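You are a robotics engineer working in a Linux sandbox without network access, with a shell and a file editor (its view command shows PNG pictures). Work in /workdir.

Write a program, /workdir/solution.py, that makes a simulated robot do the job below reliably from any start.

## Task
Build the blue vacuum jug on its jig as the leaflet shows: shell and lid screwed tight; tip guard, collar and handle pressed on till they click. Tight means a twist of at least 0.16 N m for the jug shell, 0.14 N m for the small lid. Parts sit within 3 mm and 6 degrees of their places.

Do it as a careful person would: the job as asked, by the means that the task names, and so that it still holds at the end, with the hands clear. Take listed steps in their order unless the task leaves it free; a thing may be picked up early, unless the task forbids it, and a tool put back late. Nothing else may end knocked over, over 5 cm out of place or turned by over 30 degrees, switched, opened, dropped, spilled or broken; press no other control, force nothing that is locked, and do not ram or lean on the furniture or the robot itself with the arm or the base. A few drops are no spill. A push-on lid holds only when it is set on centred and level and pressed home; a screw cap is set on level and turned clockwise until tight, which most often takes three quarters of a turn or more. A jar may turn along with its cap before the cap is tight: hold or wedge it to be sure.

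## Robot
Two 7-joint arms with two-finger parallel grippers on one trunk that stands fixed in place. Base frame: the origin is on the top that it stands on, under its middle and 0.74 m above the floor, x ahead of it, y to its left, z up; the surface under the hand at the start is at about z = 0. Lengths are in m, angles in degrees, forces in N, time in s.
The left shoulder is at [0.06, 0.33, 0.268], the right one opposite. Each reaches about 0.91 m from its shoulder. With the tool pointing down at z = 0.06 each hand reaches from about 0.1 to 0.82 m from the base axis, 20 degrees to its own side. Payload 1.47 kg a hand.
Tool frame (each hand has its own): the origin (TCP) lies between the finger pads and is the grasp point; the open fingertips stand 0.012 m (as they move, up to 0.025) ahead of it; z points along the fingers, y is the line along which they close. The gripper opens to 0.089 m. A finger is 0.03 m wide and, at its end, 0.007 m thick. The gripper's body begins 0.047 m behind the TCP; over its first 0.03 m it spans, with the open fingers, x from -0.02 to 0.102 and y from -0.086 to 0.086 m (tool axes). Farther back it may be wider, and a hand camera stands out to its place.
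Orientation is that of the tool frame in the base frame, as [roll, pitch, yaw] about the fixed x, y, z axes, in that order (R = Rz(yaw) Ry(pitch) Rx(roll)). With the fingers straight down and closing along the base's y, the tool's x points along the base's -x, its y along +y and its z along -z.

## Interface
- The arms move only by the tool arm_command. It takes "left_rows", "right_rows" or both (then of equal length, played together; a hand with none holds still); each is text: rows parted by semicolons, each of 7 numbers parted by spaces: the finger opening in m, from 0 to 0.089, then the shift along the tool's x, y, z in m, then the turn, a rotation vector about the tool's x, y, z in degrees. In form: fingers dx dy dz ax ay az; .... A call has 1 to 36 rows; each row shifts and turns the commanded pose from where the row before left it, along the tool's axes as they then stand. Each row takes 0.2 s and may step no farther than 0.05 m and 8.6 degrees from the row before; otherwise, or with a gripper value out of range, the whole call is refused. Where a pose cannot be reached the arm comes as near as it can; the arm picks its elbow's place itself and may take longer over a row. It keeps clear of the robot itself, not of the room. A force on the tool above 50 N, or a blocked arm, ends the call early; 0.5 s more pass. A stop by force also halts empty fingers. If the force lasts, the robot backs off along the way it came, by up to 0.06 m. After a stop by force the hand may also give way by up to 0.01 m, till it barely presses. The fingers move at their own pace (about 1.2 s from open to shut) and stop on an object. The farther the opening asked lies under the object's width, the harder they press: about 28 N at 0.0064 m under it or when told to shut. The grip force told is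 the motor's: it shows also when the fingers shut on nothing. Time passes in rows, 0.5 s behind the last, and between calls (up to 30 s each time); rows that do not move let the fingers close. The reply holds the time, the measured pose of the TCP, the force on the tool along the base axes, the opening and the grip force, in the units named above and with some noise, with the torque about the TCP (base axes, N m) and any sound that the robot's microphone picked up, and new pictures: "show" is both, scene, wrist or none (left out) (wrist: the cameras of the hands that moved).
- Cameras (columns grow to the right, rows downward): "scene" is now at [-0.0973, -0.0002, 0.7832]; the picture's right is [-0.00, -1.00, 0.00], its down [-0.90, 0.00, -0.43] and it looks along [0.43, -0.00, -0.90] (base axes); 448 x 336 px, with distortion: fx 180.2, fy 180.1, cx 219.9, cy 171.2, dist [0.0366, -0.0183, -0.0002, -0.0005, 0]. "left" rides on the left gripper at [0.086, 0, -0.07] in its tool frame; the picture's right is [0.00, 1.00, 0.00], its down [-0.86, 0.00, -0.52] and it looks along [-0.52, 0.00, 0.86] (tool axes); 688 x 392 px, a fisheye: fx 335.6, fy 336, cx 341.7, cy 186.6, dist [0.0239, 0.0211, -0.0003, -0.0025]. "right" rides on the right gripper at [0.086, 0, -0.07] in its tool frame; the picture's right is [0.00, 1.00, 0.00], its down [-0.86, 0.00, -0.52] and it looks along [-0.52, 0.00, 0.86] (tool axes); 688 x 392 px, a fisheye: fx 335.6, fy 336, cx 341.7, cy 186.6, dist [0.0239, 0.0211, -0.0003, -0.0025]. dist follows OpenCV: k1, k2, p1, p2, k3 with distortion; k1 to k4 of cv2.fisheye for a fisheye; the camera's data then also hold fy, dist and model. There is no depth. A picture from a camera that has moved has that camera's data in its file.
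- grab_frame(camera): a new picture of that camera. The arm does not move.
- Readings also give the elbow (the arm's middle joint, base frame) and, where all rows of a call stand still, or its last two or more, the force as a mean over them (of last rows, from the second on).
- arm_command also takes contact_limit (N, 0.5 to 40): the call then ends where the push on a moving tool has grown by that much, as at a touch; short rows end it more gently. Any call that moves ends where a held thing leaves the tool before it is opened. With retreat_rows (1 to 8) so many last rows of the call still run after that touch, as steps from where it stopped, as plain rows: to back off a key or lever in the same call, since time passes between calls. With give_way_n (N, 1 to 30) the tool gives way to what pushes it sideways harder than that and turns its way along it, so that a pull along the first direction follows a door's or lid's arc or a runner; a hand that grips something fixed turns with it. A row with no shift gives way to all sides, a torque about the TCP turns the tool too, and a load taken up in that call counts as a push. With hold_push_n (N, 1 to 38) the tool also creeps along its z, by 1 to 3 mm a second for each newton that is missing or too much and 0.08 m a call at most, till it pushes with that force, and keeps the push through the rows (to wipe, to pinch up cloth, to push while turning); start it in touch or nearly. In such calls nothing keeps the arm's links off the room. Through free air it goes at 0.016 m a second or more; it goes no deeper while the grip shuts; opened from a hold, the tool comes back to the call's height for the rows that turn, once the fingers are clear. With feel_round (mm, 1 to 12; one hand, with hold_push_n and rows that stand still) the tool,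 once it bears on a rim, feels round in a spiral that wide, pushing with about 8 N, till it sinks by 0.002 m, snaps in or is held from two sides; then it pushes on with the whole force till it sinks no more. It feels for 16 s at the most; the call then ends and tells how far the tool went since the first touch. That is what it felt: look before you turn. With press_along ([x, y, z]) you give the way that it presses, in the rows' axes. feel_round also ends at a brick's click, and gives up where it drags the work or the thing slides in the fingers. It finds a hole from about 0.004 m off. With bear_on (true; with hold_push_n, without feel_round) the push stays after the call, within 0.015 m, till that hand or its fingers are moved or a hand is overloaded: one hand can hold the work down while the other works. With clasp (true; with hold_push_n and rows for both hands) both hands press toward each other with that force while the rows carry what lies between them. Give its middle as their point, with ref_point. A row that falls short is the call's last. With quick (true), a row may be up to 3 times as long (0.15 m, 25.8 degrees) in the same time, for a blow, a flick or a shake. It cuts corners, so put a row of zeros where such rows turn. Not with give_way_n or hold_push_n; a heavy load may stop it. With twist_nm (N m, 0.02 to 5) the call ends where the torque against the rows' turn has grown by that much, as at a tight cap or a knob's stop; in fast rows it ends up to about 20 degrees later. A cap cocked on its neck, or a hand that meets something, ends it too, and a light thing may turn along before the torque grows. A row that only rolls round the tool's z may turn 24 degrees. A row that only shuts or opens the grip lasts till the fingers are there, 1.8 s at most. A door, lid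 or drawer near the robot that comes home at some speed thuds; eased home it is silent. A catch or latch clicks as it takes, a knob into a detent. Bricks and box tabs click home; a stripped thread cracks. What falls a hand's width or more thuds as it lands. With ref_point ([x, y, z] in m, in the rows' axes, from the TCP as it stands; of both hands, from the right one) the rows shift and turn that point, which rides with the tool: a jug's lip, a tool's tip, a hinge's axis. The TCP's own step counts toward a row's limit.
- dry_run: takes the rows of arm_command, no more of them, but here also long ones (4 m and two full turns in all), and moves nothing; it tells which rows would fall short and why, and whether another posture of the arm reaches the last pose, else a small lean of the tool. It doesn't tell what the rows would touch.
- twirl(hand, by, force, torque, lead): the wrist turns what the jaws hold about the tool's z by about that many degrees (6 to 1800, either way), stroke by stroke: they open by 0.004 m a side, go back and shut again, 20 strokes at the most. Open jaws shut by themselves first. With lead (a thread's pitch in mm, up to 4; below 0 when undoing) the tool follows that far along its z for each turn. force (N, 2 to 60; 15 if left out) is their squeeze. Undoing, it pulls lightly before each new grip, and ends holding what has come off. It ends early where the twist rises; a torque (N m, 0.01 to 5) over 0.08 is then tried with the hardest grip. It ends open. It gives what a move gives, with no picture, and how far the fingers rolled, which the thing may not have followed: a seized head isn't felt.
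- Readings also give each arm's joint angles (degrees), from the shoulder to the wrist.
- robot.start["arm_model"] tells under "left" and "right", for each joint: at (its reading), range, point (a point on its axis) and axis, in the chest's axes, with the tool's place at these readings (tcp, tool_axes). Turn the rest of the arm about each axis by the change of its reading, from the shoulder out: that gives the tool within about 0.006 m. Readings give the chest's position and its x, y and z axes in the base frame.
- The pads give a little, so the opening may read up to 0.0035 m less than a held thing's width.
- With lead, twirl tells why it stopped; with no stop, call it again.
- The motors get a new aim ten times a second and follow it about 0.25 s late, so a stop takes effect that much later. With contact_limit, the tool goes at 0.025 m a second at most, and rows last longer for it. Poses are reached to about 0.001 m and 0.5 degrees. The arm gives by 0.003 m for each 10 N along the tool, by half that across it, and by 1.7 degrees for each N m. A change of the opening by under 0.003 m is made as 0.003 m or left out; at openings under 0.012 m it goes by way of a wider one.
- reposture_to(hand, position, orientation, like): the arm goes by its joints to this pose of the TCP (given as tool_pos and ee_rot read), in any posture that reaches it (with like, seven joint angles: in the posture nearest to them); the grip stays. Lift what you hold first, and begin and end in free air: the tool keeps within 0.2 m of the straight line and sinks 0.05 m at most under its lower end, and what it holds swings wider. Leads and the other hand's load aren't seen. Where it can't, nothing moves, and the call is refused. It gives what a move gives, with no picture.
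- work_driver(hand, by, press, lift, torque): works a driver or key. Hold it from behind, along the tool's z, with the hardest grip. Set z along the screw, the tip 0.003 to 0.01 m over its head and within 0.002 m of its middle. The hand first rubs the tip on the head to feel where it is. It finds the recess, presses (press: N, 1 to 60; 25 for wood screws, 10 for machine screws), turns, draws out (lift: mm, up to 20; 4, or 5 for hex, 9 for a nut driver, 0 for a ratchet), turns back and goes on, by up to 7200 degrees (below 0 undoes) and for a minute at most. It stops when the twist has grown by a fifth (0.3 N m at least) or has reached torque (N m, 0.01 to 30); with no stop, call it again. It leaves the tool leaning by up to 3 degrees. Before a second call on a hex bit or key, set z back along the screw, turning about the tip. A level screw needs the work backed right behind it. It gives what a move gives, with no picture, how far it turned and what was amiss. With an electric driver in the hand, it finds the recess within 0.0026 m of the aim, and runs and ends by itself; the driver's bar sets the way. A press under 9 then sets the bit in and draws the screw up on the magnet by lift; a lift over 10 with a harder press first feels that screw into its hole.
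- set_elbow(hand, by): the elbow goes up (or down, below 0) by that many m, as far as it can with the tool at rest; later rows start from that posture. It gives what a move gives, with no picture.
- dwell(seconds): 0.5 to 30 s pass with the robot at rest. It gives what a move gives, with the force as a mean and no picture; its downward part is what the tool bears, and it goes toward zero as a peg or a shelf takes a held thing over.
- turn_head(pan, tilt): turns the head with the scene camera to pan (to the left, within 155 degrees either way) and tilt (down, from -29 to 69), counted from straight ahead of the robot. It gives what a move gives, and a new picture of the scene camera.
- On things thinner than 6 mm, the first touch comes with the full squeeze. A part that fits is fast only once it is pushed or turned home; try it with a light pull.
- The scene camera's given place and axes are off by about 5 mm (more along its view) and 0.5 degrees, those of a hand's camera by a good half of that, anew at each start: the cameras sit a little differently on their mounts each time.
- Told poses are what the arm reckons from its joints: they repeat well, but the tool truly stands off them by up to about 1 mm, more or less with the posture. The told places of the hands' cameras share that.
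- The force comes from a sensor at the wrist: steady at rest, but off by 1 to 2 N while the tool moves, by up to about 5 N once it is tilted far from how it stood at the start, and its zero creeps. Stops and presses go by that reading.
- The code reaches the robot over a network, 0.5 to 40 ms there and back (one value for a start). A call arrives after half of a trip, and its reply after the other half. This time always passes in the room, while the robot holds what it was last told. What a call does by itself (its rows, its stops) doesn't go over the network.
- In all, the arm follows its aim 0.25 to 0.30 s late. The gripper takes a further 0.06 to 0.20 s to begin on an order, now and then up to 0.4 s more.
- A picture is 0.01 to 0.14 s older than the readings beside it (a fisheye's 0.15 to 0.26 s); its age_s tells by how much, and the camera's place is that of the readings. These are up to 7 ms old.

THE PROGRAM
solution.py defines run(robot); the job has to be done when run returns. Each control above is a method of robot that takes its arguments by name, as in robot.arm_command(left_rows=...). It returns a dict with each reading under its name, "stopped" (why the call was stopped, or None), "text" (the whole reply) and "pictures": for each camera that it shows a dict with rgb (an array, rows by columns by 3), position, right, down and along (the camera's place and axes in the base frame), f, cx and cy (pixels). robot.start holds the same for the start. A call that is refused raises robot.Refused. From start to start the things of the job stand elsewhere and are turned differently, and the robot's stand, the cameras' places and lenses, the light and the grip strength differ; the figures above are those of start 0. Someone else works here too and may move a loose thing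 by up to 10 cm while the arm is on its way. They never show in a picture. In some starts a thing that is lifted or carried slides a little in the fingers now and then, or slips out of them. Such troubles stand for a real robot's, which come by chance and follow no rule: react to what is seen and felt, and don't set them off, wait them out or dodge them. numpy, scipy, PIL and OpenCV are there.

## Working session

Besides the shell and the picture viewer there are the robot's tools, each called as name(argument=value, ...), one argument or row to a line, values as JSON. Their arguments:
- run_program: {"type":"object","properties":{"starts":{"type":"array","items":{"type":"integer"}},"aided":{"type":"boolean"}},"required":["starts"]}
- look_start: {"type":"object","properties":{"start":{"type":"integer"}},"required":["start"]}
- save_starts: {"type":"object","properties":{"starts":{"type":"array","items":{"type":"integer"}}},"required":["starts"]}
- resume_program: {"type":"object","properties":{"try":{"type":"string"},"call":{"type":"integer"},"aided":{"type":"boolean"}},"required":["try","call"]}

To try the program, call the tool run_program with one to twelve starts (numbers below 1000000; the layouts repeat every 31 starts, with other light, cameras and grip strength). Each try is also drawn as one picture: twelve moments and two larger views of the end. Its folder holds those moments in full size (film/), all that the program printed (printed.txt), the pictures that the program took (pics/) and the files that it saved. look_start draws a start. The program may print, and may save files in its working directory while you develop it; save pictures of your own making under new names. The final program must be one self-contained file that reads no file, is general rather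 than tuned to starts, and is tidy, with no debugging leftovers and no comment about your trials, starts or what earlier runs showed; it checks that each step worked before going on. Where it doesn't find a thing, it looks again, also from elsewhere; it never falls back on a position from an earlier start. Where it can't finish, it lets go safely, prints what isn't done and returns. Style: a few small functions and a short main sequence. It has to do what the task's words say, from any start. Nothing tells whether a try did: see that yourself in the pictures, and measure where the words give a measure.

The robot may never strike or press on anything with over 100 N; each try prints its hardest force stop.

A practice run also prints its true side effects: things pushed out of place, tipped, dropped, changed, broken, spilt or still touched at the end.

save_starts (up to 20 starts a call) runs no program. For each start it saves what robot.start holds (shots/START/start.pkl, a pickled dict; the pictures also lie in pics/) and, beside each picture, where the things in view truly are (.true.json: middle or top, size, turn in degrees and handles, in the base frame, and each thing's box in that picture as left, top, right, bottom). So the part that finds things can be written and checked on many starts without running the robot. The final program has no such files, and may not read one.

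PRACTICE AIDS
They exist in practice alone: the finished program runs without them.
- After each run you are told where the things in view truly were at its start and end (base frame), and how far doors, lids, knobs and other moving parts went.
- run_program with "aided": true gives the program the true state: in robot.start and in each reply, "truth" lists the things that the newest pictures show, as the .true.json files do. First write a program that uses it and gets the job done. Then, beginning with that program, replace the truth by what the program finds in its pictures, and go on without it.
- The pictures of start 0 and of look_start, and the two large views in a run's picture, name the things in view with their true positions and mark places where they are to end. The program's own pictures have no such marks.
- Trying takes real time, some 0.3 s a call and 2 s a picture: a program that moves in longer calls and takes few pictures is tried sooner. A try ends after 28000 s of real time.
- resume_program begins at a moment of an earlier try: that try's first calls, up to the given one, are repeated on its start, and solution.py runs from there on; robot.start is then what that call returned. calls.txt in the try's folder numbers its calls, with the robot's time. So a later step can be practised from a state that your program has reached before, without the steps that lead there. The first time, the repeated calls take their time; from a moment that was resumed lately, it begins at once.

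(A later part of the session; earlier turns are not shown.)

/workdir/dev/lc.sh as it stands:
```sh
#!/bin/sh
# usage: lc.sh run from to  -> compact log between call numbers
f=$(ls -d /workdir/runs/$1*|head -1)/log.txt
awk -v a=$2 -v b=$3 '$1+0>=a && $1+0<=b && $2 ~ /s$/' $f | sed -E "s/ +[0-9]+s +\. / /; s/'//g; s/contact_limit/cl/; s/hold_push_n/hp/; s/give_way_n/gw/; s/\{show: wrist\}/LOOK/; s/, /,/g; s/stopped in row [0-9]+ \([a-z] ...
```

```bash
cd /workdir && sh dev/lc.sh 052_start109 133 136 180; sh dev/lc.sh 052_start109 146 152 180; sh dev/lc.sh 052_start110 155 162 180;  sh dev/lc.sh 052_start108 156 164 180; sh dev/lc.sh 052_start108 180 200 180
```

```text
133 arm l 1 266.0 [0.2802,0.0097,0.0676] [-179.9,-0.2,-59.7] q-3.9 F [0.1,-0.1,0.5] M [0.03,0.01,0.0] w 0.0149 18.5 
134 arm l 6 {cl: 4} 267.9 [0.2801,0.0093,0.0522] [-179.9,-0.2,-59.7] q-3.8 F [0.4,-0.1,1.1] M [0.02,0.06,0.0] w 0.0149 18.9 ["TOUCH
134 313s lower 0.5
135 arm l 8 {hp: 12,gw: 1} 270.1 [0.2801,0.009,0.052] [-180.0,-0.3,-60.1] q-4.6 F [0.8,0.2,11.5] M [0.03,0.03,-0.01] w 0.0149 18.9 
136 arm l 8 {hp: 18,gw: 1} 272.2 [0.2806,0.0087,0.0476] [-179.8,-0.4,-59.7] q-3.7 F [-0.6,1.7,17.8] M [0.05,0.08,-0.01] w 0.0149 15.7 
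146 arm l 8 {hp: 19,gw: 1} 288.2 [0.2799,0.009,0.0586] [-179.7,-1.0,-59.9] q-3.8 F [-0.9,1.9,21.7] M [0.09,0.12,0.0] w 0.0 21.6 
147 arm l 8 {hp: 26,gw: 1} 290.0 [0.2791,0.0108,0.0581] [-179.8,-0.6,-59.9] q-4.0 F [0.0,0.0,0.2] M [0.05,0.03,0.0] w 0.0 21.5 [heard: snap,the force on the tool passed its limit a
147 346s PRINT tip guard: the left hand did not get there (the force on the tool passed its limit at 50 N (the readings are from after the stop)
148 arm l 3 291.1 [0.2796,0.0099,0.0699] [-179.8,-0.8,-59.9] q-4.0 F [0.2,0.1,0.2] M [0.01,0.02,0.0] w 0.0 22.1 
149 arm l 3 292.3 [0.2793,0.0107,0.1153] [-179.7,-0.9,-59.9] q-4.4 F [0.0,0.1,0.2] M [0.01,0.01,-0.01] w 0.0 22.3 
150 rep l 1 294.2 [0.3303,0.3602,0.3603] [179.9,-0.2,0.0] q-6.2 F [0.4,0.4,0.1] M [-0.04,0.06,0.01] w 0.0 21.9 
151 rep l 1 298.0 [0.338,0.3803,0.3456] [179.9,-31.0,179.9] q148.0 F [-0.1,0.2,0.3] M [-0.02,-0.03,0.02] w 0.0 22.4 
152 arm l 1 LOOK 298.7 [0.3379,0.3803,0.3456] [179.9,-31.0,179.8] q147.9 F [0.1,0.1,0.1] M [-0.01,0.01,0.01] w 0.0 22.6 
155 arm l 1 297.3 [0.2785,0.1602,0.068] [-180.0,-0.2,-30.2] q7.1 F [0.2,-0.3,-0.5] M [0.06,0.03,-0.01] w 0.0148 27.8 
156 arm l 6 {cl: 4} 299.3 [0.2789,0.1608,0.0521] [-180.0,-0.2,-30.2] q7.1 F [0.4,-0.6,0.4] M [0.09,0.05,-0.01] w 0.0148 28.1 ["TOUCH
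156 346s lower 0.2
157 arm l 8 {hp: 12,gw: 1} 301.4 [0.2793,0.1603,0.0519] [180.0,-0.4,-30.1] q7.1 F [0.5,0.7,12.9] M [0.08,0.03,0.0] w 0.0148 28.3 
158 arm l 8 {hp: 18,gw: 1} 303.5 [0.2794,0.1606,0.0518] [179.8,-0.6,-30.2] q6.8 F [-1.1,-0.7,19.3] M [0.06,0.07,-0.01] w 0.0148 27.5 
159 arm l 8 {hp: 24,gw: 1} 305.6 [0.2794,0.1604,0.049] [179.9,-0.9,-30.2] q6.9 F [0.3,-0.4,22.0] M [0.06,0.04,-0.01] w 0.0148 28.2 
160 arm l 8 {hp: 12,gw: 1} 307.8 [0.2785,0.1613,0.0492] [179.9,-0.5,-30.2] q6.8 F [1.1,-0.9,11.7] M [0.06,0.04,-0.01] w 0.0148 28.0 
161 arm l 8 {hp: 1,gw: 1} 309.9 [0.2785,0.1614,0.0496] [180.0,-0.1,-30.1] q6.9 F [4.0,-1.9,-0.7] M [0.05,0.04,-0.01] w 0.0148 27.4 
162 arm l 2 311.0 [0.2777,0.1619,0.0489] [180.0,-0.1,-30.1] q6.9 F [0.3,-0.5,-0.5] M [0.08,0.04,-0.01] w 0.0236 0.0 
156 arm l 6 {cl: 4} 402.1 [0.2298,0.0602,0.0522] [-179.8,0.0,-49.9] q7.9 F [0.1,-0.6,1.8] M [0.1,0.03,-0.01] w 0.0148 19.2 ["TOUCH
156 519s lower 0.5
157 arm l 8 {hp: 12,gw: 1} 404.3 [0.2301,0.0602,0.052] [-179.9,-0.3,-49.9] q7.9 F [-0.9,0.5,11.8] M [0.12,0.05,-0.01] w 0.0148 19.3 
158 arm l 8 {hp: 18,gw: 1} 406.4 [0.2299,0.0601,0.0499] [-180.0,-0.6,-49.9] q7.8 F [-1.1,-0.6,16.8] M [0.1,0.02,-0.01] w 0.0148 19.5 
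159 arm l 8 {hp: 24,gw: 1} 408.6 [0.2301,0.0601,0.0467] [179.9,-0.4,-49.9] q7.4 F [-1.3,0.4,24.1] M [0.22,0.06,0.01] w 0.0148 18.9 [heard: snap]
160 arm l 8 {hp: 12,gw: 1} 410.8 [0.2296,0.0607,0.0467] [179.9,-0.3,-49.9] q7.5 F [0.4,-0.8,13.2] M [0.15,0.04,0.01] w 0.0148 18.9 
161 arm l 8 {hp: 1,gw: 1} 412.9 [0.2297,0.0606,0.0467] [-180.0,-0.1,-49.9] q7.5 F [0.3,-1.6,1.1] M [0.11,0.02,0.0] w 0.0148 18.7 
162 arm l 2 414.1 [0.2296,0.0607,0.047] [-180.0,0.0,-49.9] q7.5 F [-0.3,-0.3,2.0] M [0.1,0.02,0.0] w 0.024 0.3 
163 arm l 4 415.4 [0.2293,0.0615,0.0585] [-180.0,-0.1,-49.9] q7.4 F [0.0,-0.5,0.6] M [0.07,0.0,-0.01] w 0.024 0.1 
164 arm l 3 416.6 [0.2294,0.0609,0.1036] [179.9,-0.2,-49.9] q7.1 F [0.4,-0.8,0.6] M [0.12,0.07,-0.03] w 0.024 0.0 
180 arm r 3 {cl: 6} 469.2 [0.2291,0.0602,0.0769] [179.9,0.0,80.2] q-13.2 F [-0.2,-0.2,0.6] M [0.06,-0.04,0.0] w 0.0343 5.0 
181 arm r 1 LOOK 470.0 [0.2291,0.0603,0.0771] [179.9,0.0,80.2] q-13.2 F [-0.1,-0.1,0.4] M [0.04,-0.03,0.0] w 0.0343 4.6 
181 627s refit cushion [0.78,0.83] moved [0. 0. 0.] [0. 0. 0.] | err [-0.9 -0.2 -0.7] truth t0 y-65.0
181 627s line_up [0.81] [229.5 61. 22. ] t0.0 y0.0 shift [0.2 0.9 0. ]
182 arm r 1 471.1 [0.229,0.0608,0.068] [179.9,0.0,80.2] q-13.1 F [-0.1,-0.5,0.3] M [0.09,-0.04,0.0] w 0.0343 4.7 
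183 arm r 1 471.9 [0.2292,0.0619,0.0693] [179.9,-0.1,80.2] q-13.1 F [-0.1,-0.1,0.4] M [0.05,-0.04,0.0] w 0.0343 4.5 
184 arm r 7 {cl: 4} 473.4 [0.2293,0.0619,0.0596] [179.9,0.0,80.2] q-13.0 F [-0.1,0.1,0.4] M [0.02,-0.03,0.0] w 0.0343 5.1 ["TOUCH
184 631s lower -1.5
185 arm r 5 474.9 [0.2297,0.0634,0.0546] [179.8,-0.2,80.2] q-12.8 F [-0.5,-2.3,8.8] M [-0.05,0.0,-0.02] w 0.0352 7.4 
185 634s PRINT cushion: the right hand did not get there (it fell short)
186 arm r 4 {cl: 10} 476.7 [0.2297,0.0618,0.0806] [179.9,-0.1,80.2] q-13.1 F [-0.1,-0.2,0.0] M [0.06,-0.03,0.0] w 0.0352 7.1 
187 rep r 1 482.3 [0.3597,0.001,0.087] [179.9,0.2,50.0] q-1.9 F [0.1,-0.1,0.0] M [0.04,0.0,-0.01] w 0.0352 6.6 
188 arm r 1 LOOK 483.9 [0.3605,0.0002,0.0878] [179.9,0.2,50.0] q-2.1 F [0.0,-0.2,0.3] M [0.06,-0.04,0.0] w 0.0352 6.7 
188 653s refit cushion [0.19,0.6] moved [-0.9 -0.1 -1.9] [ -0. -24.1 0. ] | err [-1.5 0.1 -1. ] truth t24 y-94.0
189 arm r 5 485.7 [0.3549,-0.0047,0.0641] [179.8,-24.1,50.1] q-13.8 F [-0.6,0.1,-1.2] M [0.06,-0.1,-0.02] w 0.0352 6.6 
190 arm r 1 486.5 [0.3564,-0.0057,0.065] [179.7,-24.2,50.1] q-14.0 F [0.3,0.4,-0.7] M [-0.01,-0.02,-0.02] w 0.0352 6.5 
191 arm r 3 {cl: 6} 488.0 [0.3565,-0.0054,0.04] [179.8,-24.1,50.1] q-14.4 F [0.0,0.5,0.5] M [-0.02,-0.07,-0.02] w 0.0352 7.0 
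192 arm r 7 {cl: 4} 489.1 [0.3567,-0.0053,0.0395] [179.8,-24.1,50.1] q-14.3 F [-0.1,0.9,-0.2] M [-0.04,-0.08,-0.04] w 0.0352 6.6 ["TOUCH
192 664s lower 15.0
193 arm r 2 490.3 [0.3566,-0.0052,0.0394] [179.8,-24.1,50.1] q-14.3 F [0.0,0.3,-0.7] M [0.03,-0.07,-0.01] w 0.044 0.1 
194 arm r 4 491.6 [0.3533,-0.0093,0.0501] [179.8,-24.2,50.1] q-14.1 F [0.2,0.2,-0.7] M [0.03,-0.05,-0.01] w 0.044 0.0 
195 arm r 3 492.8 [0.3416,-0.0233,0.0913] [179.8,-24.2,50.1] q-20.6 F [0.2,0.0,-0.5] M [0.05,-0.05,0.0] w 0.044 0.1 
196 rep r 1 495.5 [0.3296,-0.3604,0.3604] [-179.8,0.1,0.0] q-6.3 F [-0.2,0.0,0.4] M [0.03,-0.06,0.0] w 0.044 0.1 
197 rep l 1 497.7 [0.3822,-0.0007,0.3457] [-179.6,-30.9,-0.1] q68.1 F [0.0,-0.6,0.8] M [0.03,0.07,0.01] w 0.024 0.1 
198 arm l 1 LOOK 498.5 [0.3822,0.0003,0.3457] [179.8,-30.9,0.2] q68.1 F [-0.1,-0.2,0.8] M [-0.01,0.05,-0.02] w 0.024 0.1 
199 rep l 1 499.9 [0.2621,0.1004,0.3453] [179.9,-31.3,-0.1] q76.2 F [-0.1,-0.4,0.5] M [0.01,0.03,-0.01] w 0.024 0.0 
200 arm l 1 LOOK 500.6 [0.2624,0.1001,0.3457] [-179.9,-31.2,-0.1] q76.1 F [0.0,-0.5,0.8] M [0.03,0.07,0.0] w 0.024 0.0 
200 674s find cushion n=2 [359.1 1.3 -0. ] t0.0 y0.0 [(0.66,0.96)]
```

```bash
cd /workdir && ls && wc -l src/*.py && cat src/1_geometry.py src/2_parts.py
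```

```text
build.sh
dev
m1.png
m2.png
pics
runs
shots
solution.py
src
start0
tab.py
tab2.py
  184 src/1_geometry.py
  101 src/2_parts.py
  268 src/3_vision.py
  309 src/4_arms.py
  130 src/5_cell.py
  255 src/6_steps.py
  233 src/7_work.py
 1480 total
import itertools
import math
import warnings
from dataclasses import dataclass, field
from functools import cached_property

import cv2
import numpy as np
from scipy.interpolate import PchipInterpolator
from scipy.sparse.csgraph import dijkstra
from scipy.spatial.transform import Rotation

warnings.filterwarnings("ignore", "Gimbal lock")

MM = 0.001
UP = np.array([0.0, 0.0, 1.0])
OPEN = 0.089
BENCH = np.array([(-0.04, 0.68), (-0.72, 0.84)])


class Trouble(Exception):
    """A step did not work out; the message says what was seen or felt."""


# ---------------------------------------------------------------- geometry

def turn(axis, degrees):
    return Rotation.from_euler(axis, degrees, degrees=True).as_matrix()


def tool_down(yaw, lean=0.0):
    """Fingers down, camera toward `yaw`; with `lean` the fingers point away from the camera's side."""
    return turn("z", yaw) @ turn("y", lean) @ np.diag([1.0, -1.0, -1.0])


def heading(vector):
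    return math.degrees(math.atan2(vector[1], vector[0]))


def wrap(degrees):
    return (degrees + 180.0) % 360.0 - 180.0


def norm(vectors):
    vectors = np.asarray(vectors, float)
    return np.sqrt(np.einsum("...i,...i", vectors, vectors))


@dataclass
class Pose:
    p: np.ndarray = (0, 0, 0)
    R: np.ndarray = field(default_factory=lambda: np.eye(3))

    def __post_init__(self):
        self.p = np.array(self.p, float)

    def __matmul__(self, other):
        return Pose(self.p + self.R @ other.p, self.R @ other.R)

    def inverse(self):
        return Pose(-self.R.T @ self.p, self.R.T)

    def apply(self, points):
        return np.asarray(points) @ self.R.T + self.p

    def shifted(self, by):
        return Pose(self.p + by, self.R)

    def backed(self, by):
        return self.shifted(-by * self.R[:, 2])

    def spun(self, degrees, about):
        """Turned about the vertical through the point `about`."""
        spin = turn("z", degrees)
        return Pose(about + spin @ (self.p - about), spin @ self.R)

    @property
    def yaw(self):
        return heading(self.R[:, 0])

    @property
    def angle(self):
        return math.degrees(Rotation.from_matrix(self.R).magnitude())

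    @property
    def tilt(self):
        return math.degrees(math.acos(np.clip(self.R[2, 2], -1, 1)))


def cylinder(pose, radius, low, high):
    """Distance function of a cylinder along the z axis of `pose`."""
    def distance(points):
        local = (points - pose.p) @ pose.R
        side = np.hypot(local[..., 0], local[..., 1]) - radius
        end = np.maximum(low - local[..., 2], local[..., 2] - high)
        return np.where((side > 0) & (end > 0), np.hypot(side, end), np.maximum(side, end))
    return distance


def polyhedron(pose, faces):
    """Distance function of the solid behind faces given as (normal x, y, z, offset)."""
    faces = np.array(faces, float)
    return lambda points: ((points - pose.p) @ pose.R @ faces[:, :3].T - faces[:, 3]).max(-1)


def nudged(pose, by):
    """The pose shifted (m) and turned (degrees) about its own origin, along and about the outer axes."""
    return Pose(pose.p + by[:3], Rotation.from_rotvec(by[3:], degrees=True).as_matrix() @ pose.R)


def circle(radius, height, count):
    angles = np.arange(count) * 2 * math.pi / count
    return np.column_stack([radius * np.cos(angles), radius * np.sin(angles), np.full(count, height)])


class Shape:
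    """A body turned from a section of (radius, height) corners, with blocks added, and the edges that it shows:
    round rims (radius, height) and lines through points. All are given in mm."""

    CELL, MARGIN = 0.25 * MM, 0.09

    def __init__(self, section=(), rims=(), blocks=(), lines=()):
        self.section = np.array(section, float).reshape(-1, 2) * MM
        self.blocks = np.array(blocks, float).reshape(-1, 3, 2) * MM
        strokes = [(np.array(a) * MM, np.array(b) * MM) for line in lines for a, b in zip(line, line[1:])]
        self.marks = [(a + t * (b - a), (b - a) / norm(b - a)) for a, b in strokes for t in self.steps(a, b)]
        self.marks += [(p * MM, np.cross(UP, p) / r) for r, z in rims for p in circle(r, z, int(12 + 2 * r))]
        self.hulls = [np.array(list(itertools.product(*block))) for block in self.blocks]
        self.hulls += [np.array([p for p, _ in self.marks])] if self.marks else []
        self.radius = max([*self.section[:, 0], *norm(np.vstack(self.hulls)[:, :2])])
        self.height = np.vstack(self.hulls)[:, 2].max()
        if len(self.section):
            self.hulls.append(np.vstack([circle(r, z, 24) for r, z in self.section]))
            cells = np.round((self.section + [0, self.MARGIN]) / self.CELL).astype(np.int32)
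            solid = cv2.fillPoly(np.zeros((cells.max(0) + int(self.MARGIN / self.CELL))[::-1], np.uint8), [cells], 1)
            outer, inner = (cv2.distanceTransform(m, cv2.DIST_L2, cv2.DIST_MASK_PRECISE) for m in (1 - solid, solid))
            self.table = (outer - inner) * self.CELL

    @staticmethod
    def steps(a, b):
        count = int(np.clip(norm(b - a) / 0.0025, 1, 30))
        return (np.arange(count) + 0.5) / count

    def distance(self, points):
        """Signed distance of points given in the body's own frame."""
        least = np.full(points.shape[:-1], np.inf)
        if len(self.section):
            cell = np.stack([points[..., 2] + self.MARGIN, norm(points[..., :2])], -1) / self.CELL
            inside = np.clip(cell + 0.5, 0, np.array(self.table.shape) - 1).astype(int)
            least = self.table[inside[..., 0], inside[..., 1]] + np.maximum(0, norm(cell - inside) - 1) * self.CELL
        for block in self.blocks:
            beyond = np.maximum(block[:, 0] - points, points - block[:, 1])
            least = np.minimum(least, norm(np.maximum(beyond, 0)) + np.minimum(beyond.max(-1), 0))
        return least

    def at(self, pose):
        return lambda points: self.distance((points - pose.p) @ pose.R)

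    def edges(self, eye):
        """Points and directions of the edges and of the outline as seen from `eye` (own frame)."""
        found = list(self.marks)
        for (r, z), side in zip(self.section, np.roll(self.section, -1, 0) - self.section):
            for t in self.steps(0, side) if side[1] > 0.3 * norm(side) and r > 0 else []:
                radius, height = r + t * side[0], z + t * side[1]
                cosine = (radius + side[0] / side[1] * (eye[2] - height)) / max(norm(eye[:2]), 1e-6)
                for sign in (-1, 1) if abs(cosine) < 1 else ():
                    angle = math.atan2(eye[1], eye[0]) + sign * math.acos(cosine)
                    out = np.array([math.cos(angle), math.sin(angle), 0])
                    found.append((radius * out + height * UP, (side[0] * out + side[1] * UP) / norm(side)))
        return np.array(found).transpose(1, 0, 2)


def hidden(points, eye, solids):
    """Which points have one of the solids between them and the eye."""
    blocked, lengths = np.zeros(len(points), bool), norm(eye - points)
    for solid in solids:
        rays, along = np.arange(len(points)), np.full(len(points), 1.2 * MM)
        while len(rays):
            gaps = solid(points[rays] + (eye - points[rays]) * (along / lengths[rays])[:, None])
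            blocked[rays[gaps < -0.5 * MM]] = True
            along = along + np.maximum(gaps, 0.3 * MM + 0.02 * along)
            going = ~blocked[rays] & (along < lengths[rays] - 0.02)
            rays, along = rays[going], along[going]
    return blocked


# ---------------------------------------------------------------- the things on the bench

def smooth(*corners):
    """A rounded run of a section through the given (radius, height) corners."""
    radii, heights = np.array(corners, float).T
    steps = np.linspace(heights[0], heights[-1], int((heights[-1] - heights[0]) / 2))
    return list(zip(PchipInterpolator(heights, radii)(steps), steps))


def tube(inner, outer, height):
    section = [(inner, 0), (outer, 0), (outer, height), (inner, height)]
    return Shape(section, rims=section[1:])


def oblong(x0, x1, half, z):
    return [(x1, -half, z), (x0, -half, z), (x0, half, z), (x1, half, z), (x1, -half, z)]


def lying(height, tilt):
    return Pose([0, 0, height * MM], turn("y", tilt))


@dataclass(eq=False)
class Thing:
    """What a thing looks like. A tint is the log colour from above less the bench's, as brightness, blue and green;
    `sheen` widens it. `tumbled` lists other ways to rest than upright, each with its tint. `plain` is the least share
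    of its edges that a picture of it shows."""
    name: str
    shape: Shape
    tint: tuple
    sheen: float = 1.0
    tumbled: tuple = ()
    headings: range = range(1)
    plain: float = 0.55

    def middle(self, pose):
        return pose.apply(self.shape.height / 2 * UP)

    def solid(self, pose):
        if self is LEAFLET:
            return polyhedron(pose, [(-0.866, 0, 0.5, 0.004), (1, 0, 0, 0.2), (0, 1, 0, 0.217), (0, -1, 0, 0.217),
                                     (0, 0, 1, 0.27)])
        return self.shape.at(pose)


ANY_WAY, NEARLY = range(0, 360, 5), range(-9, 10, 3)
LEAFLET = Thing("leaflet", Shape(
    lines=[[(153, -210, 265), (0, -210, 0), (0, 210, 0), (153, 210, 265)]]), (0.3, 0.2, 0.03), sheen=2,
    headings=range(-12, 13, 4))
JIG = Thing("jig", Shape(
    blocks=[[(-60, 60), (-60, 60), (0, 12)], [(-12, 12), (-82, 82), (0, 3)]],
    lines=[oblong(-60, 60, 60, 12)] + [[(y, x, z) for x, y, z in oblong(s * 82.3, s * 62, 12, 3)[:4]]
                                       for s in (-1, 1)]),
    (0.62, 0.39, 0.02), headings=range(-40, 41, 5))
CUP = Thing("cup", Shape(
    [(7, 0), (40.7, 0), (40.7, 33), (36.5, 33), (36.5, 12), (7, 12)],
    rims=[(40.7, 0), (40.7, 33), (36.5, 33)]), (-0.57, 0.44, 0), sheen=2, plain=0.5)
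STAND = Thing("handle stand", Shape(
    blocks=[[(-37, 37), (-20, 20), (0, 4)], [(9.5, 23.4), (-7.8, 7.8), (0, 103)]],
    lines=[oblong(-36.8, 36.8, 20, 4)] + [[(x, y, 10), (x, y, 103)] for x in (9.5, 23.4) for y in (-7.8, 7.8)]),
    (-0.38, 0.36, -0.01), sheen=1.5, headings=ANY_WAY)
CAP = Thing("base cap", Shape(
    [(0, 0), (44, 0), (44, 12), (39.5, 12), (39.5, 20), (37.2, 20), (37.2, 10), (0, 10)],
    rims=[(44, 12), (39.5, 20.1), (37.2, 20.1), (37.2, 10.3)]), (0.29, 0.47, -0.05))
GUARD = Thing("tip guard", tube(4.8, 7.45, 11.1), (-0.36, -0.39, -0.28), sheen=3, plain=0.3)
CUSHION = Thing("cushion", tube(7.9, 18.1, 11.7), (-0.49, 0.35, -0.01))
LINER = Thing("liner", Shape(
    [(0, 0), (3.5, 0), (3.5, 8), *smooth((29, 8), (33.5, 12), (34.8, 20), (34.8, 68), (31.8, 86), (26.2, 100),
                                         (19.2, 111)), (19.2, 135.8), (15.3, 135.8), (15.3, 100), (0, 100)],
    rims=[(19.2, 135.8), (15.3, 135.8)]),
    (-0.45, 0.54, -0.11), sheen=1.5, plain=0.4, tumbled=((lying(26.5, 75.2), (0.12, 0.41, -0.04)),))
GASKET = Thing("gasket", tube(14.6, 22.2, 11), (0.07, 0.22, 0))
SHELL = Thing("shell", Shape(
    [(42, 0), *smooth((44, 0), (44.2, 30), (43.4, 60), (41.2, 85), (36.8, 104), (30.3, 120.7)),
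     (25.2, 120.7), (25.2, 136.4), (22.5, 136.4), (22.5, 117), (33, 104), (40, 60)],
    rims=[(44, 0), (30.3, 120.7), (25.2, 136.4), (22.5, 136.4)]),
    (-0.31, 0.77, 0.02), sheen=2, tumbled=((lying(47.7, 93.6), (0.52, 0.69, 0.04)),))
RING = Thing("trim ring", Shape(
    [(26.3, 0), (31, 0), (31, 4.3), (26.3, 4.3)], rims=[(26.3, 4.3), (31, 4.3)]), (0.14, 0.07, -0.01))
COLLAR = Thing("collar", Shape(
    [(26, 0), (30.6, 0), (29.7, 8), (29.7, 35), (22.5, 35), (22.5, 14), (15.5, 14), (15.5, 11), (26, 11)],
    rims=[(30.6, 0.2), (29.7, 35), (22.5, 35)],
    blocks=[[(-44, -28), (-7.8, 7.8), (12, 25)], [(20, 38), (-7, 7), (27, 36)]],
    lines=[[(25.4, -15.5, 35), (43.9, 0, 35.6), (25.4, 15.5, 35)], oblong(-44, -30, 7.9, 25.1)[:4],
           oblong(-40.7, -32.5, 4.1, 25.1)]), (-0.14, 0.38, -0.05), headings=ANY_WAY)
HANDLE = Thing("handle", Shape(
    blocks=[[(-16, 27), (-6.5, 6.5), (104, 114)], [(-26, -19), (-6.5, 6.5), (15, 106)],
            [(16, 23.5), (-4, 4), (94, 104)]],
    lines=[[(27.3, y, 110.8), (-7.8, y, 110.8), (-19.5, y, 105.9), (-24.4, y, 94.2), (-24.4, y, 16)]
           for y in (-7.45, 7.45)] + [[(x, -6, z), (x, 6, z)] for x, z in ((27.3, 114.1), (-26.3, 16))]),
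    (-0.38, 0.36, -0.01), headings=ANY_WAY)
STRAINER = Thing("strainer", Shape(
    [(0, 0), (13, 0), (14, 40), (21.2, 40), (21.2, 42), (12.5, 42), (12, 2), (0, 2)],
    rims=[(13, 0), (21.2, 42), (12.5, 42)]), (-0.3, -0.4, 0.17), sheen=4)
LID = Thing("lid", Shape(
    [(0, 0), (21, 0), (21, 13), (30.1, 13), (30.1, 25), (0, 25)], rims=[(30.1, 14.5), (30.1, 25.1)],
    blocks=[[(-44, 3), (-7, 7), (25, 27)], [(-44, -30), (-7, 7), (27, 31)]],
    lines=[[(-40, -7, 31.3), (3.7, -7, 27), (3.7, 7, 27), (-40, 7, 31.3)], [(-44.3, -3, 31.3), (-44.3, 3, 31.3)]]),
    (0.67, 0.57, 0.02), headings=ANY_WAY)
```

```bash
cd /workdir && cat src/3_vision.py
```

```text
# ---------------------------------------------------------------- seeing

TINT_AXES = np.array([[1 / 3, -1, -0.5], [1 / 3, 0, 1], [1 / 3, 1, -0.5]])


def sample(image, pixels):
    if not pixels.size:
        return np.zeros(pixels.shape[:-1] + image.shape[2:])
    grid = pixels.astype(np.float32).reshape(-1, pixels.shape[-2], 2)
    return cv2.remap(image, grid, None, cv2.INTER_LINEAR).reshape(pixels.shape[:-1] + image.shape[2:])


def square(reach, step):
    """Level shifts that fill a square."""
    steps = np.arange(-math.ceil(reach / step), math.ceil(reach / step) + 1) * step
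    return np.array(list(itertools.product(steps, steps, [0])))


def bench_grid(spans, level, cell):
    x, y = (np.arange(low, high, cell) for low, high in spans)
    return np.stack(np.broadcast_arrays(x[:, None], y, level), -1)


def edge_field(tone, floor):
    """Per pixel: the edge's direction as a doubled-angle vector of length 0 to 1, and its contrast."""
    smooth = cv2.GaussianBlur(tone, (0, 0), 0.7)
    gx, gy = cv2.Sobel(smooth, -1, 1, 0) / 8, cv2.Sobel(smooth, -1, 0, 1) / 8
    power = (gx * gx + gy * gy).sum(2)
    scale = power + max(floor ** 2, 6 * np.median(power[power > 0]))
    return np.dstack([(gx * gx - gy * gy).sum(2) / scale, 2 * (gx * gy).sum(2) / scale, np.sqrt(power)])


def adjust(misfit, count):
    """Robust least squares for `count` unknowns, each in units of its expected spread around zero."""
    x = np.zeros(count)
    for scale in (20, 5, 2, 1, 0.5, 0.5, 0.5):
        errors = misfit(x)
        J = np.array([misfit(x + 0.01 * step) - errors for step in np.eye(count)]) / 0.01
        weighted = J / (1 + (errors / scale) ** 2)
        x -= np.linalg.solve(weighted @ J.T + np.eye(count), weighted @ errors + x)
    return x


class View:
    """A hand camera's picture, with the camera's pose and the solids that are in its way."""

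    def __init__(self, picture, mount, blinds):
        axes = np.array([picture[name] for name in ("right", "down", "along")]).T
        self.told = Pose(picture["position"], Rotation.from_matrix(axes).as_matrix())
        self.pose, self.blinds = self.told @ mount, blinds
        self.focal, self.middle = np.array([picture["f"], picture["fy"]]), np.array([picture["cx"], picture["cy"]])
        self.lens = [*picture["dist"][::-1], 1]
        self.tone = np.log(picture["rgb"].astype(np.float32) + 15)
        self.field = edge_field(self.tone, 0.025)
        self.free = np.pad(np.ones(np.array(self.tone.shape[:2]) - 8, np.float32), 4)

    def project(self, points, camera=None):
        local = (points - (camera or self.pose).p) @ (camera or self.pose).R
        off = norm(local[..., :2]) + 1e-9
        angle = np.arctan2(off, local[..., 2])
        return local[..., :2] * (angle * np.polyval(self.lens, angle ** 2) / off)[..., None] * self.focal + self.middle

    def covers(self, pixels):
        return sample(self.free, pixels) > 0.5

    def claim(self, shape, pose):
        """Leave the pixels of a known thing out of all later searches."""
        for hull in shape.hulls:
            corners = cv2.convexHull(np.clip(self.project(pose.apply(hull)), -1e4, 1e4).round().astype(np.int32))
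            cv2.fillConvexPoly(self.free, corners, 0)
            cv2.polylines(self.free, [corners], True, 0, 2)

    def trace(self, points, directions):
        """The pixels of edge points, and the edges' normals in the picture."""
        pixels = self.project(points)
        along = self.project(points + MM * directions) - pixels
        return pixels, along[..., ::-1] * [1, -1] / norm(along)[..., None]

    def outline(self, shape, pose):
        """Points and directions of the shape's edges that this picture should show, and what share of all they are."""
        points, directions = shape.edges(pose.inverse().apply(self.pose.p))
        points, directions = pose.apply(points), directions @ pose.R.T
        facing = ~hidden(points, self.pose.p, [shape.at(pose)])
        shown = facing & self.covers(self.project(points)) & ~hidden(points, self.pose.p, self.blinds)
        return points[shown], directions[shown], shown.sum() / max(facing.sum(), 1)

    def evidence(self, pixels, normals):
        """How clearly an edge with the given normal runs through each pixel (-1 to 1), and its contrast."""
        field_here = sample(self.field, pixels)
        nx, ny = normals[..., 0], normals[..., 1]
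        return field_here[..., 0] * (nx * nx - ny * ny) + field_here[..., 1] * 2 * nx * ny, field_here[..., 2]

    def match(self, pixels, normals, reach):
        """For each pixel, how far along its normal the nearest edge lies (nan beyond `reach`)."""
        offsets = np.arange(-reach - 0.5, reach + 0.6, 0.5)
        clear, contrast = self.evidence(pixels[:, None] + offsets[:, None] * normals[:, None], normals[:, None])
        before, here, after = contrast[:, :-2], contrast[:, 1:-1], contrast[:, 2:]
        peak = (here > before) & (here >= after) & (clear[:, 1:-1] > 0.3)
        exact = offsets[1:-1] + 0.25 * (before - after) / np.minimum(before - 2 * here + after, -1e-9)
        nearest = np.where(peak, abs(exact), np.inf).argmin(1)
        return np.where(peak.any(1), exact[np.arange(len(pixels)), nearest], np.nan)

    def misfit(self, shape, pose, reach):
        """A function that tells how far the edges seen lie from the shape's, for another pose of it or the camera."""
        points, directions, _ = self.outline(shape, pose)
        pixels, normals = self.trace(points, directions)
        seen = pixels + self.match(pixels, normals, reach)[:, None] * normals
        points, normals, seen = (a[np.isfinite(seen[:, 0])] for a in (pose.inverse().apply(points), normals, seen))
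        return lambda other, camera=None: ((self.project(other.apply(points), camera) - seen) * normals).sum(1)

    def agreement(self, shape, pose, sight=0.25):
        """The share of the shape's edges that the picture shows in place; nan if under `sight` of them are in view."""
        points, directions, shown = self.outline(shape, pose)
        return (abs(self.match(*self.trace(points, directions), 1.5)) < 1).mean() if shown > sight else math.nan

    def slide(self, shape, poses, shifts):
        """The one of the poses, moved by the one of the shifts, that lays the shape's edges best on the picture's."""
        best, found = -math.inf, poses[0]
        for pose in poses:
            points, directions, _ = self.outline(shape, pose)
            if len(points):
                scores = self.evidence(*self.trace(points + shifts[:, None], directions))[0].mean(1)
                if scores.max() > best:
                    best, found = scores.max(), pose.shifted(shifts[scores.argmax()])
        return found

    def fit(self, shape, pose, play, frame=None):
        """Fit the pose to the nearest edges; `play` is how far it may shift along and turn about the frame's axes."""
        frame = frame or Pose(pose.p)
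        local = frame.inverse() @ pose

        def moved(x):
            return frame @ nudged(Pose([0, 0, 0]), play * x) @ local

        for reach in (3, 2, 1.5):
            misfit = self.misfit(shape, pose, reach)
            pose = moved(adjust(lambda x: misfit(moved(x)), 6))
        return pose

    def locate(self, thing, pose, reach, spins=None):
        """The pose of a thing at rest within `reach` of the given one and turned from it by about one of the spins."""
        spins = spins or (NEARLY if pose.tilt > 30 else thing.headings)
        pixel = norm(thing.middle(pose) - self.pose.p) / self.focal[0]
        pose = self.slide(thing.shape, [pose], square(reach, pixel))
        pose = self.slide(thing.shape, [pose.spun(s, thing.middle(pose)) for s in spins], square(5 * pixel, pixel))
        return self.fit(thing.shape, pose, np.array([3 * MM, 3 * MM, 0.3 * MM, 0, 0, 3 * (len(spins) > 1)]))

    def plan(self, level, cell):
        """The picture laid onto the level plane at that height: cell centres, log colours and what is in sight."""
        coarse = bench_grid(BENCH, level, 0.012)
        shown = self.covers(self.project(coarse))
        shown[shown] = ~hidden(coarse[shown], self.pose.p, self.blinds)
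        covered = np.vstack([coarse[shown], self.pose.p])[:, :2]
        places = bench_grid(np.array([covered.min(0) - 0.012, covered.max(0) + 0.012]).T, level, cell)
        pixels = self.project(places)
        clear = self.covers(pixels) & (sample(np.float32(shown), (places[..., 1::-1] - BENCH[::-1, 0]) / 0.012) > 0)
        blur = 0.4 * cell * self.focal[0] / (self.pose.p[2] - level)
        return places, sample(cv2.GaussianBlur(self.tone, (0, 0), blur), pixels), clear

    @cached_property
    def bench_tone(self):
        _, tones, clear = self.plan(0, 0.01)
        return np.median(tones[clear], 0)

    def guesses(self, thing, rest, tint):
        """(score, pose) for the places where the thing, resting that way, matches the picture in outline and tint."""
        eye = rest.inverse().apply(3 * UP)
        points, directions = thing.shape.edges(eye)
        shown = ~hidden(points, eye, [thing.shape.distance]) & (abs(directions @ rest.R[2]) < 0.7)
        points, directions = rest.apply(points[shown]), directions[shown] @ rest.R.T
        level = np.percentile(points[:, 2], 70 - rest.tilt / 3)
        near = abs(points[:, 2] - level) < 0.012 + rest.tilt / 5000
        middle = (points[near].min(0) + points[near].max(0)) / 2 * [1, 1, 0] * (rest.tilt > 0)
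        points, directions = points[near] - middle, directions[near]
        size = np.median(norm(points[:, :2]))
        headings = ANY_WAY[::2] if rest.tilt else [0] if len(thing.shape.section) else thing.headings
        cell = max(0.0015, size / (12 if len(headings) > 1 else 20))
        places, tones, clear = self.plan(level, cell)
        edges = cv2.split(edge_field(tones, 0.04) * clear[..., None])
        half = int(norm(points[:, :2]).max() / cell) + 2
        spins, maps = [turn("z", degrees) for degrees in headings], []
        for spin in spins:
            dx, dy = spin[:2] @ directions.T
            kernels = np.zeros((2 * half + 1, 2 * half + 1, 2), np.float32)
            np.add.at(kernels, tuple(np.round(spin[:2] @ points.T / cell).astype(int) + half),
                      np.column_stack([dx * dx - dy * dy, -2 * dx * dy]) / len(points))
            maps.append(sum(cv2.filter2D(edges[k], -1, kernels[..., k]) for k in (0, 1)))
        tints = (cv2.GaussianBlur(tones, (0, 0), 0.5 * size / cell) - self.bench_tone) @ TINT_AXES
        unlike = np.maximum(0, abs(tints - tint) - np.array([0.3, 0.06, 0.03]) * thing.sheen) @ [0.5, 2, 4]
        scores, found = np.max(maps, 0) - unlike, []
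        for _ in range(3):
            best = np.unravel_index(scores.argmax(), scores.shape)
            spin = spins[np.argmax([m[best] for m in maps])]
            found.append((scores[best], Pose(places[best] * [1, 1, 0] - spin @ middle, spin) @ rest))
            scores[norm(places - places[best]) < 0.025] = -1
        return found


class Sighting:
    """Stands in for a shape, with just the edges that one picture showed of it, and just where it showed them."""

    def __init__(self, view, shape, pose):
        points, directions, _ = view.outline(shape, pose)
        pixels, normals = view.trace(points, directions)
        across = np.cross(points - view.pose.p, directions) / 100
        share = view.match(pixels, normals, 3) / ((view.project(points + across) - pixels) * normals).sum(1)
        points = pose.inverse().apply(points + share[:, None] * across)
        self.seen = np.array([points, directions @ pose.R])[:, np.isfinite(share)]

    def edges(self, eye):
        return self.seen

    def at(self, pose):
        return lambda points: np.ones(len(points))


def confirm(thing, pose, views):
    """How well the views, two at least, agree on a thing near that pose, and its pose in the best of them."""
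    poses = [view.locate(thing, pose, 0.010) for view in views]
    shares = np.array([view.agreement(thing.shape, seen) for view, seen in zip(views, poses)])
    weights = np.isfinite(shares) / norm([view.pose.p - pose.p for view in views]) ** 3
    if np.count_nonzero(weights) < 2:
        return 0, pose
    return np.nansum(shares * weights) / weights.sum(), poses[np.nanargmax(shares * weights)]


def find(thing, views, hints=()):
    """The pose of a thing on the bench if the views agree on it, else None. `hints` are poses worth a try."""
    guesses = [(score, pose, view) for view in views for rest, tint in ((Pose([0, 0, 0]), thing.tint), *thing.tumbled)
               for score, pose in view.guesses(thing, rest, tint) if score > 0.35]
    guesses = sorted(guesses, key=lambda guess: -guess[0])[:8] + [(0.6, h, view) for h in hints for view in views]
    best, found = 0, None
    DEBUG.clear()
    for score, pose, view in guesses:
        if score / 2 + 1 < best or (found and norm(pose.p - found.p) < 0.008):
            continue
        pose = view.locate(thing, pose, 0.004 + thing.shape.radius / 6)
        if view.agreement(thing.shape, pose) > thing.plain:
            share, pose = confirm(thing, pose, views)
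            DEBUG.append((score, share, pose, view))
            if share > thing.plain and score / 2 + share > best:
                best, found = score / 2 + share, pose
    return found
DEBUG=[]


def calibrate(views, jig):
    """The camera's offset on its mount and the jig's pose, from one hand's views of the jig."""
    def state(x):
        return (nudged(Pose([0, 0, 0]), x[:6] * [3 * MM, 3 * MM, 5 * MM, 0.3, 0.3, 0.3]),
                nudged(jig, x[6:] * [5 * MM, 5 * MM, 0.5 * MM, 0.1, 0.1, 1]))

    def errors(x):
        mount, pose = state(x)
        return np.concatenate([misfit(pose, view.told @ mount) for misfit, view in zip(misfits, views)])

    loose = np.array([3 * MM, 3 * MM, 6 * MM, 0.5, 0.5, 1])
    misfits = [view.misfit(JIG.shape, view.fit(JIG.shape, view.locate(JIG, jig, 0.014, range(-3, 4)), loose), 1.5) for view in views]
    for reach in (3, 2, 1.5):
        mount, pose = state(adjust(errors, 12))
        for view in views:
            view.pose = view.told @ mount
        misfits = [view.misfit(JIG.shape, pose, reach) for view in views]
    if not np.nanmedian([view.agreement(JIG.shape, pose) for view in views]) > 0.4:
        raise Trouble("the pictures of the jig do not agree with each other")
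    return mount, Pose(pose.p * [1, 1, 0], turn("z", pose.yaw))
```

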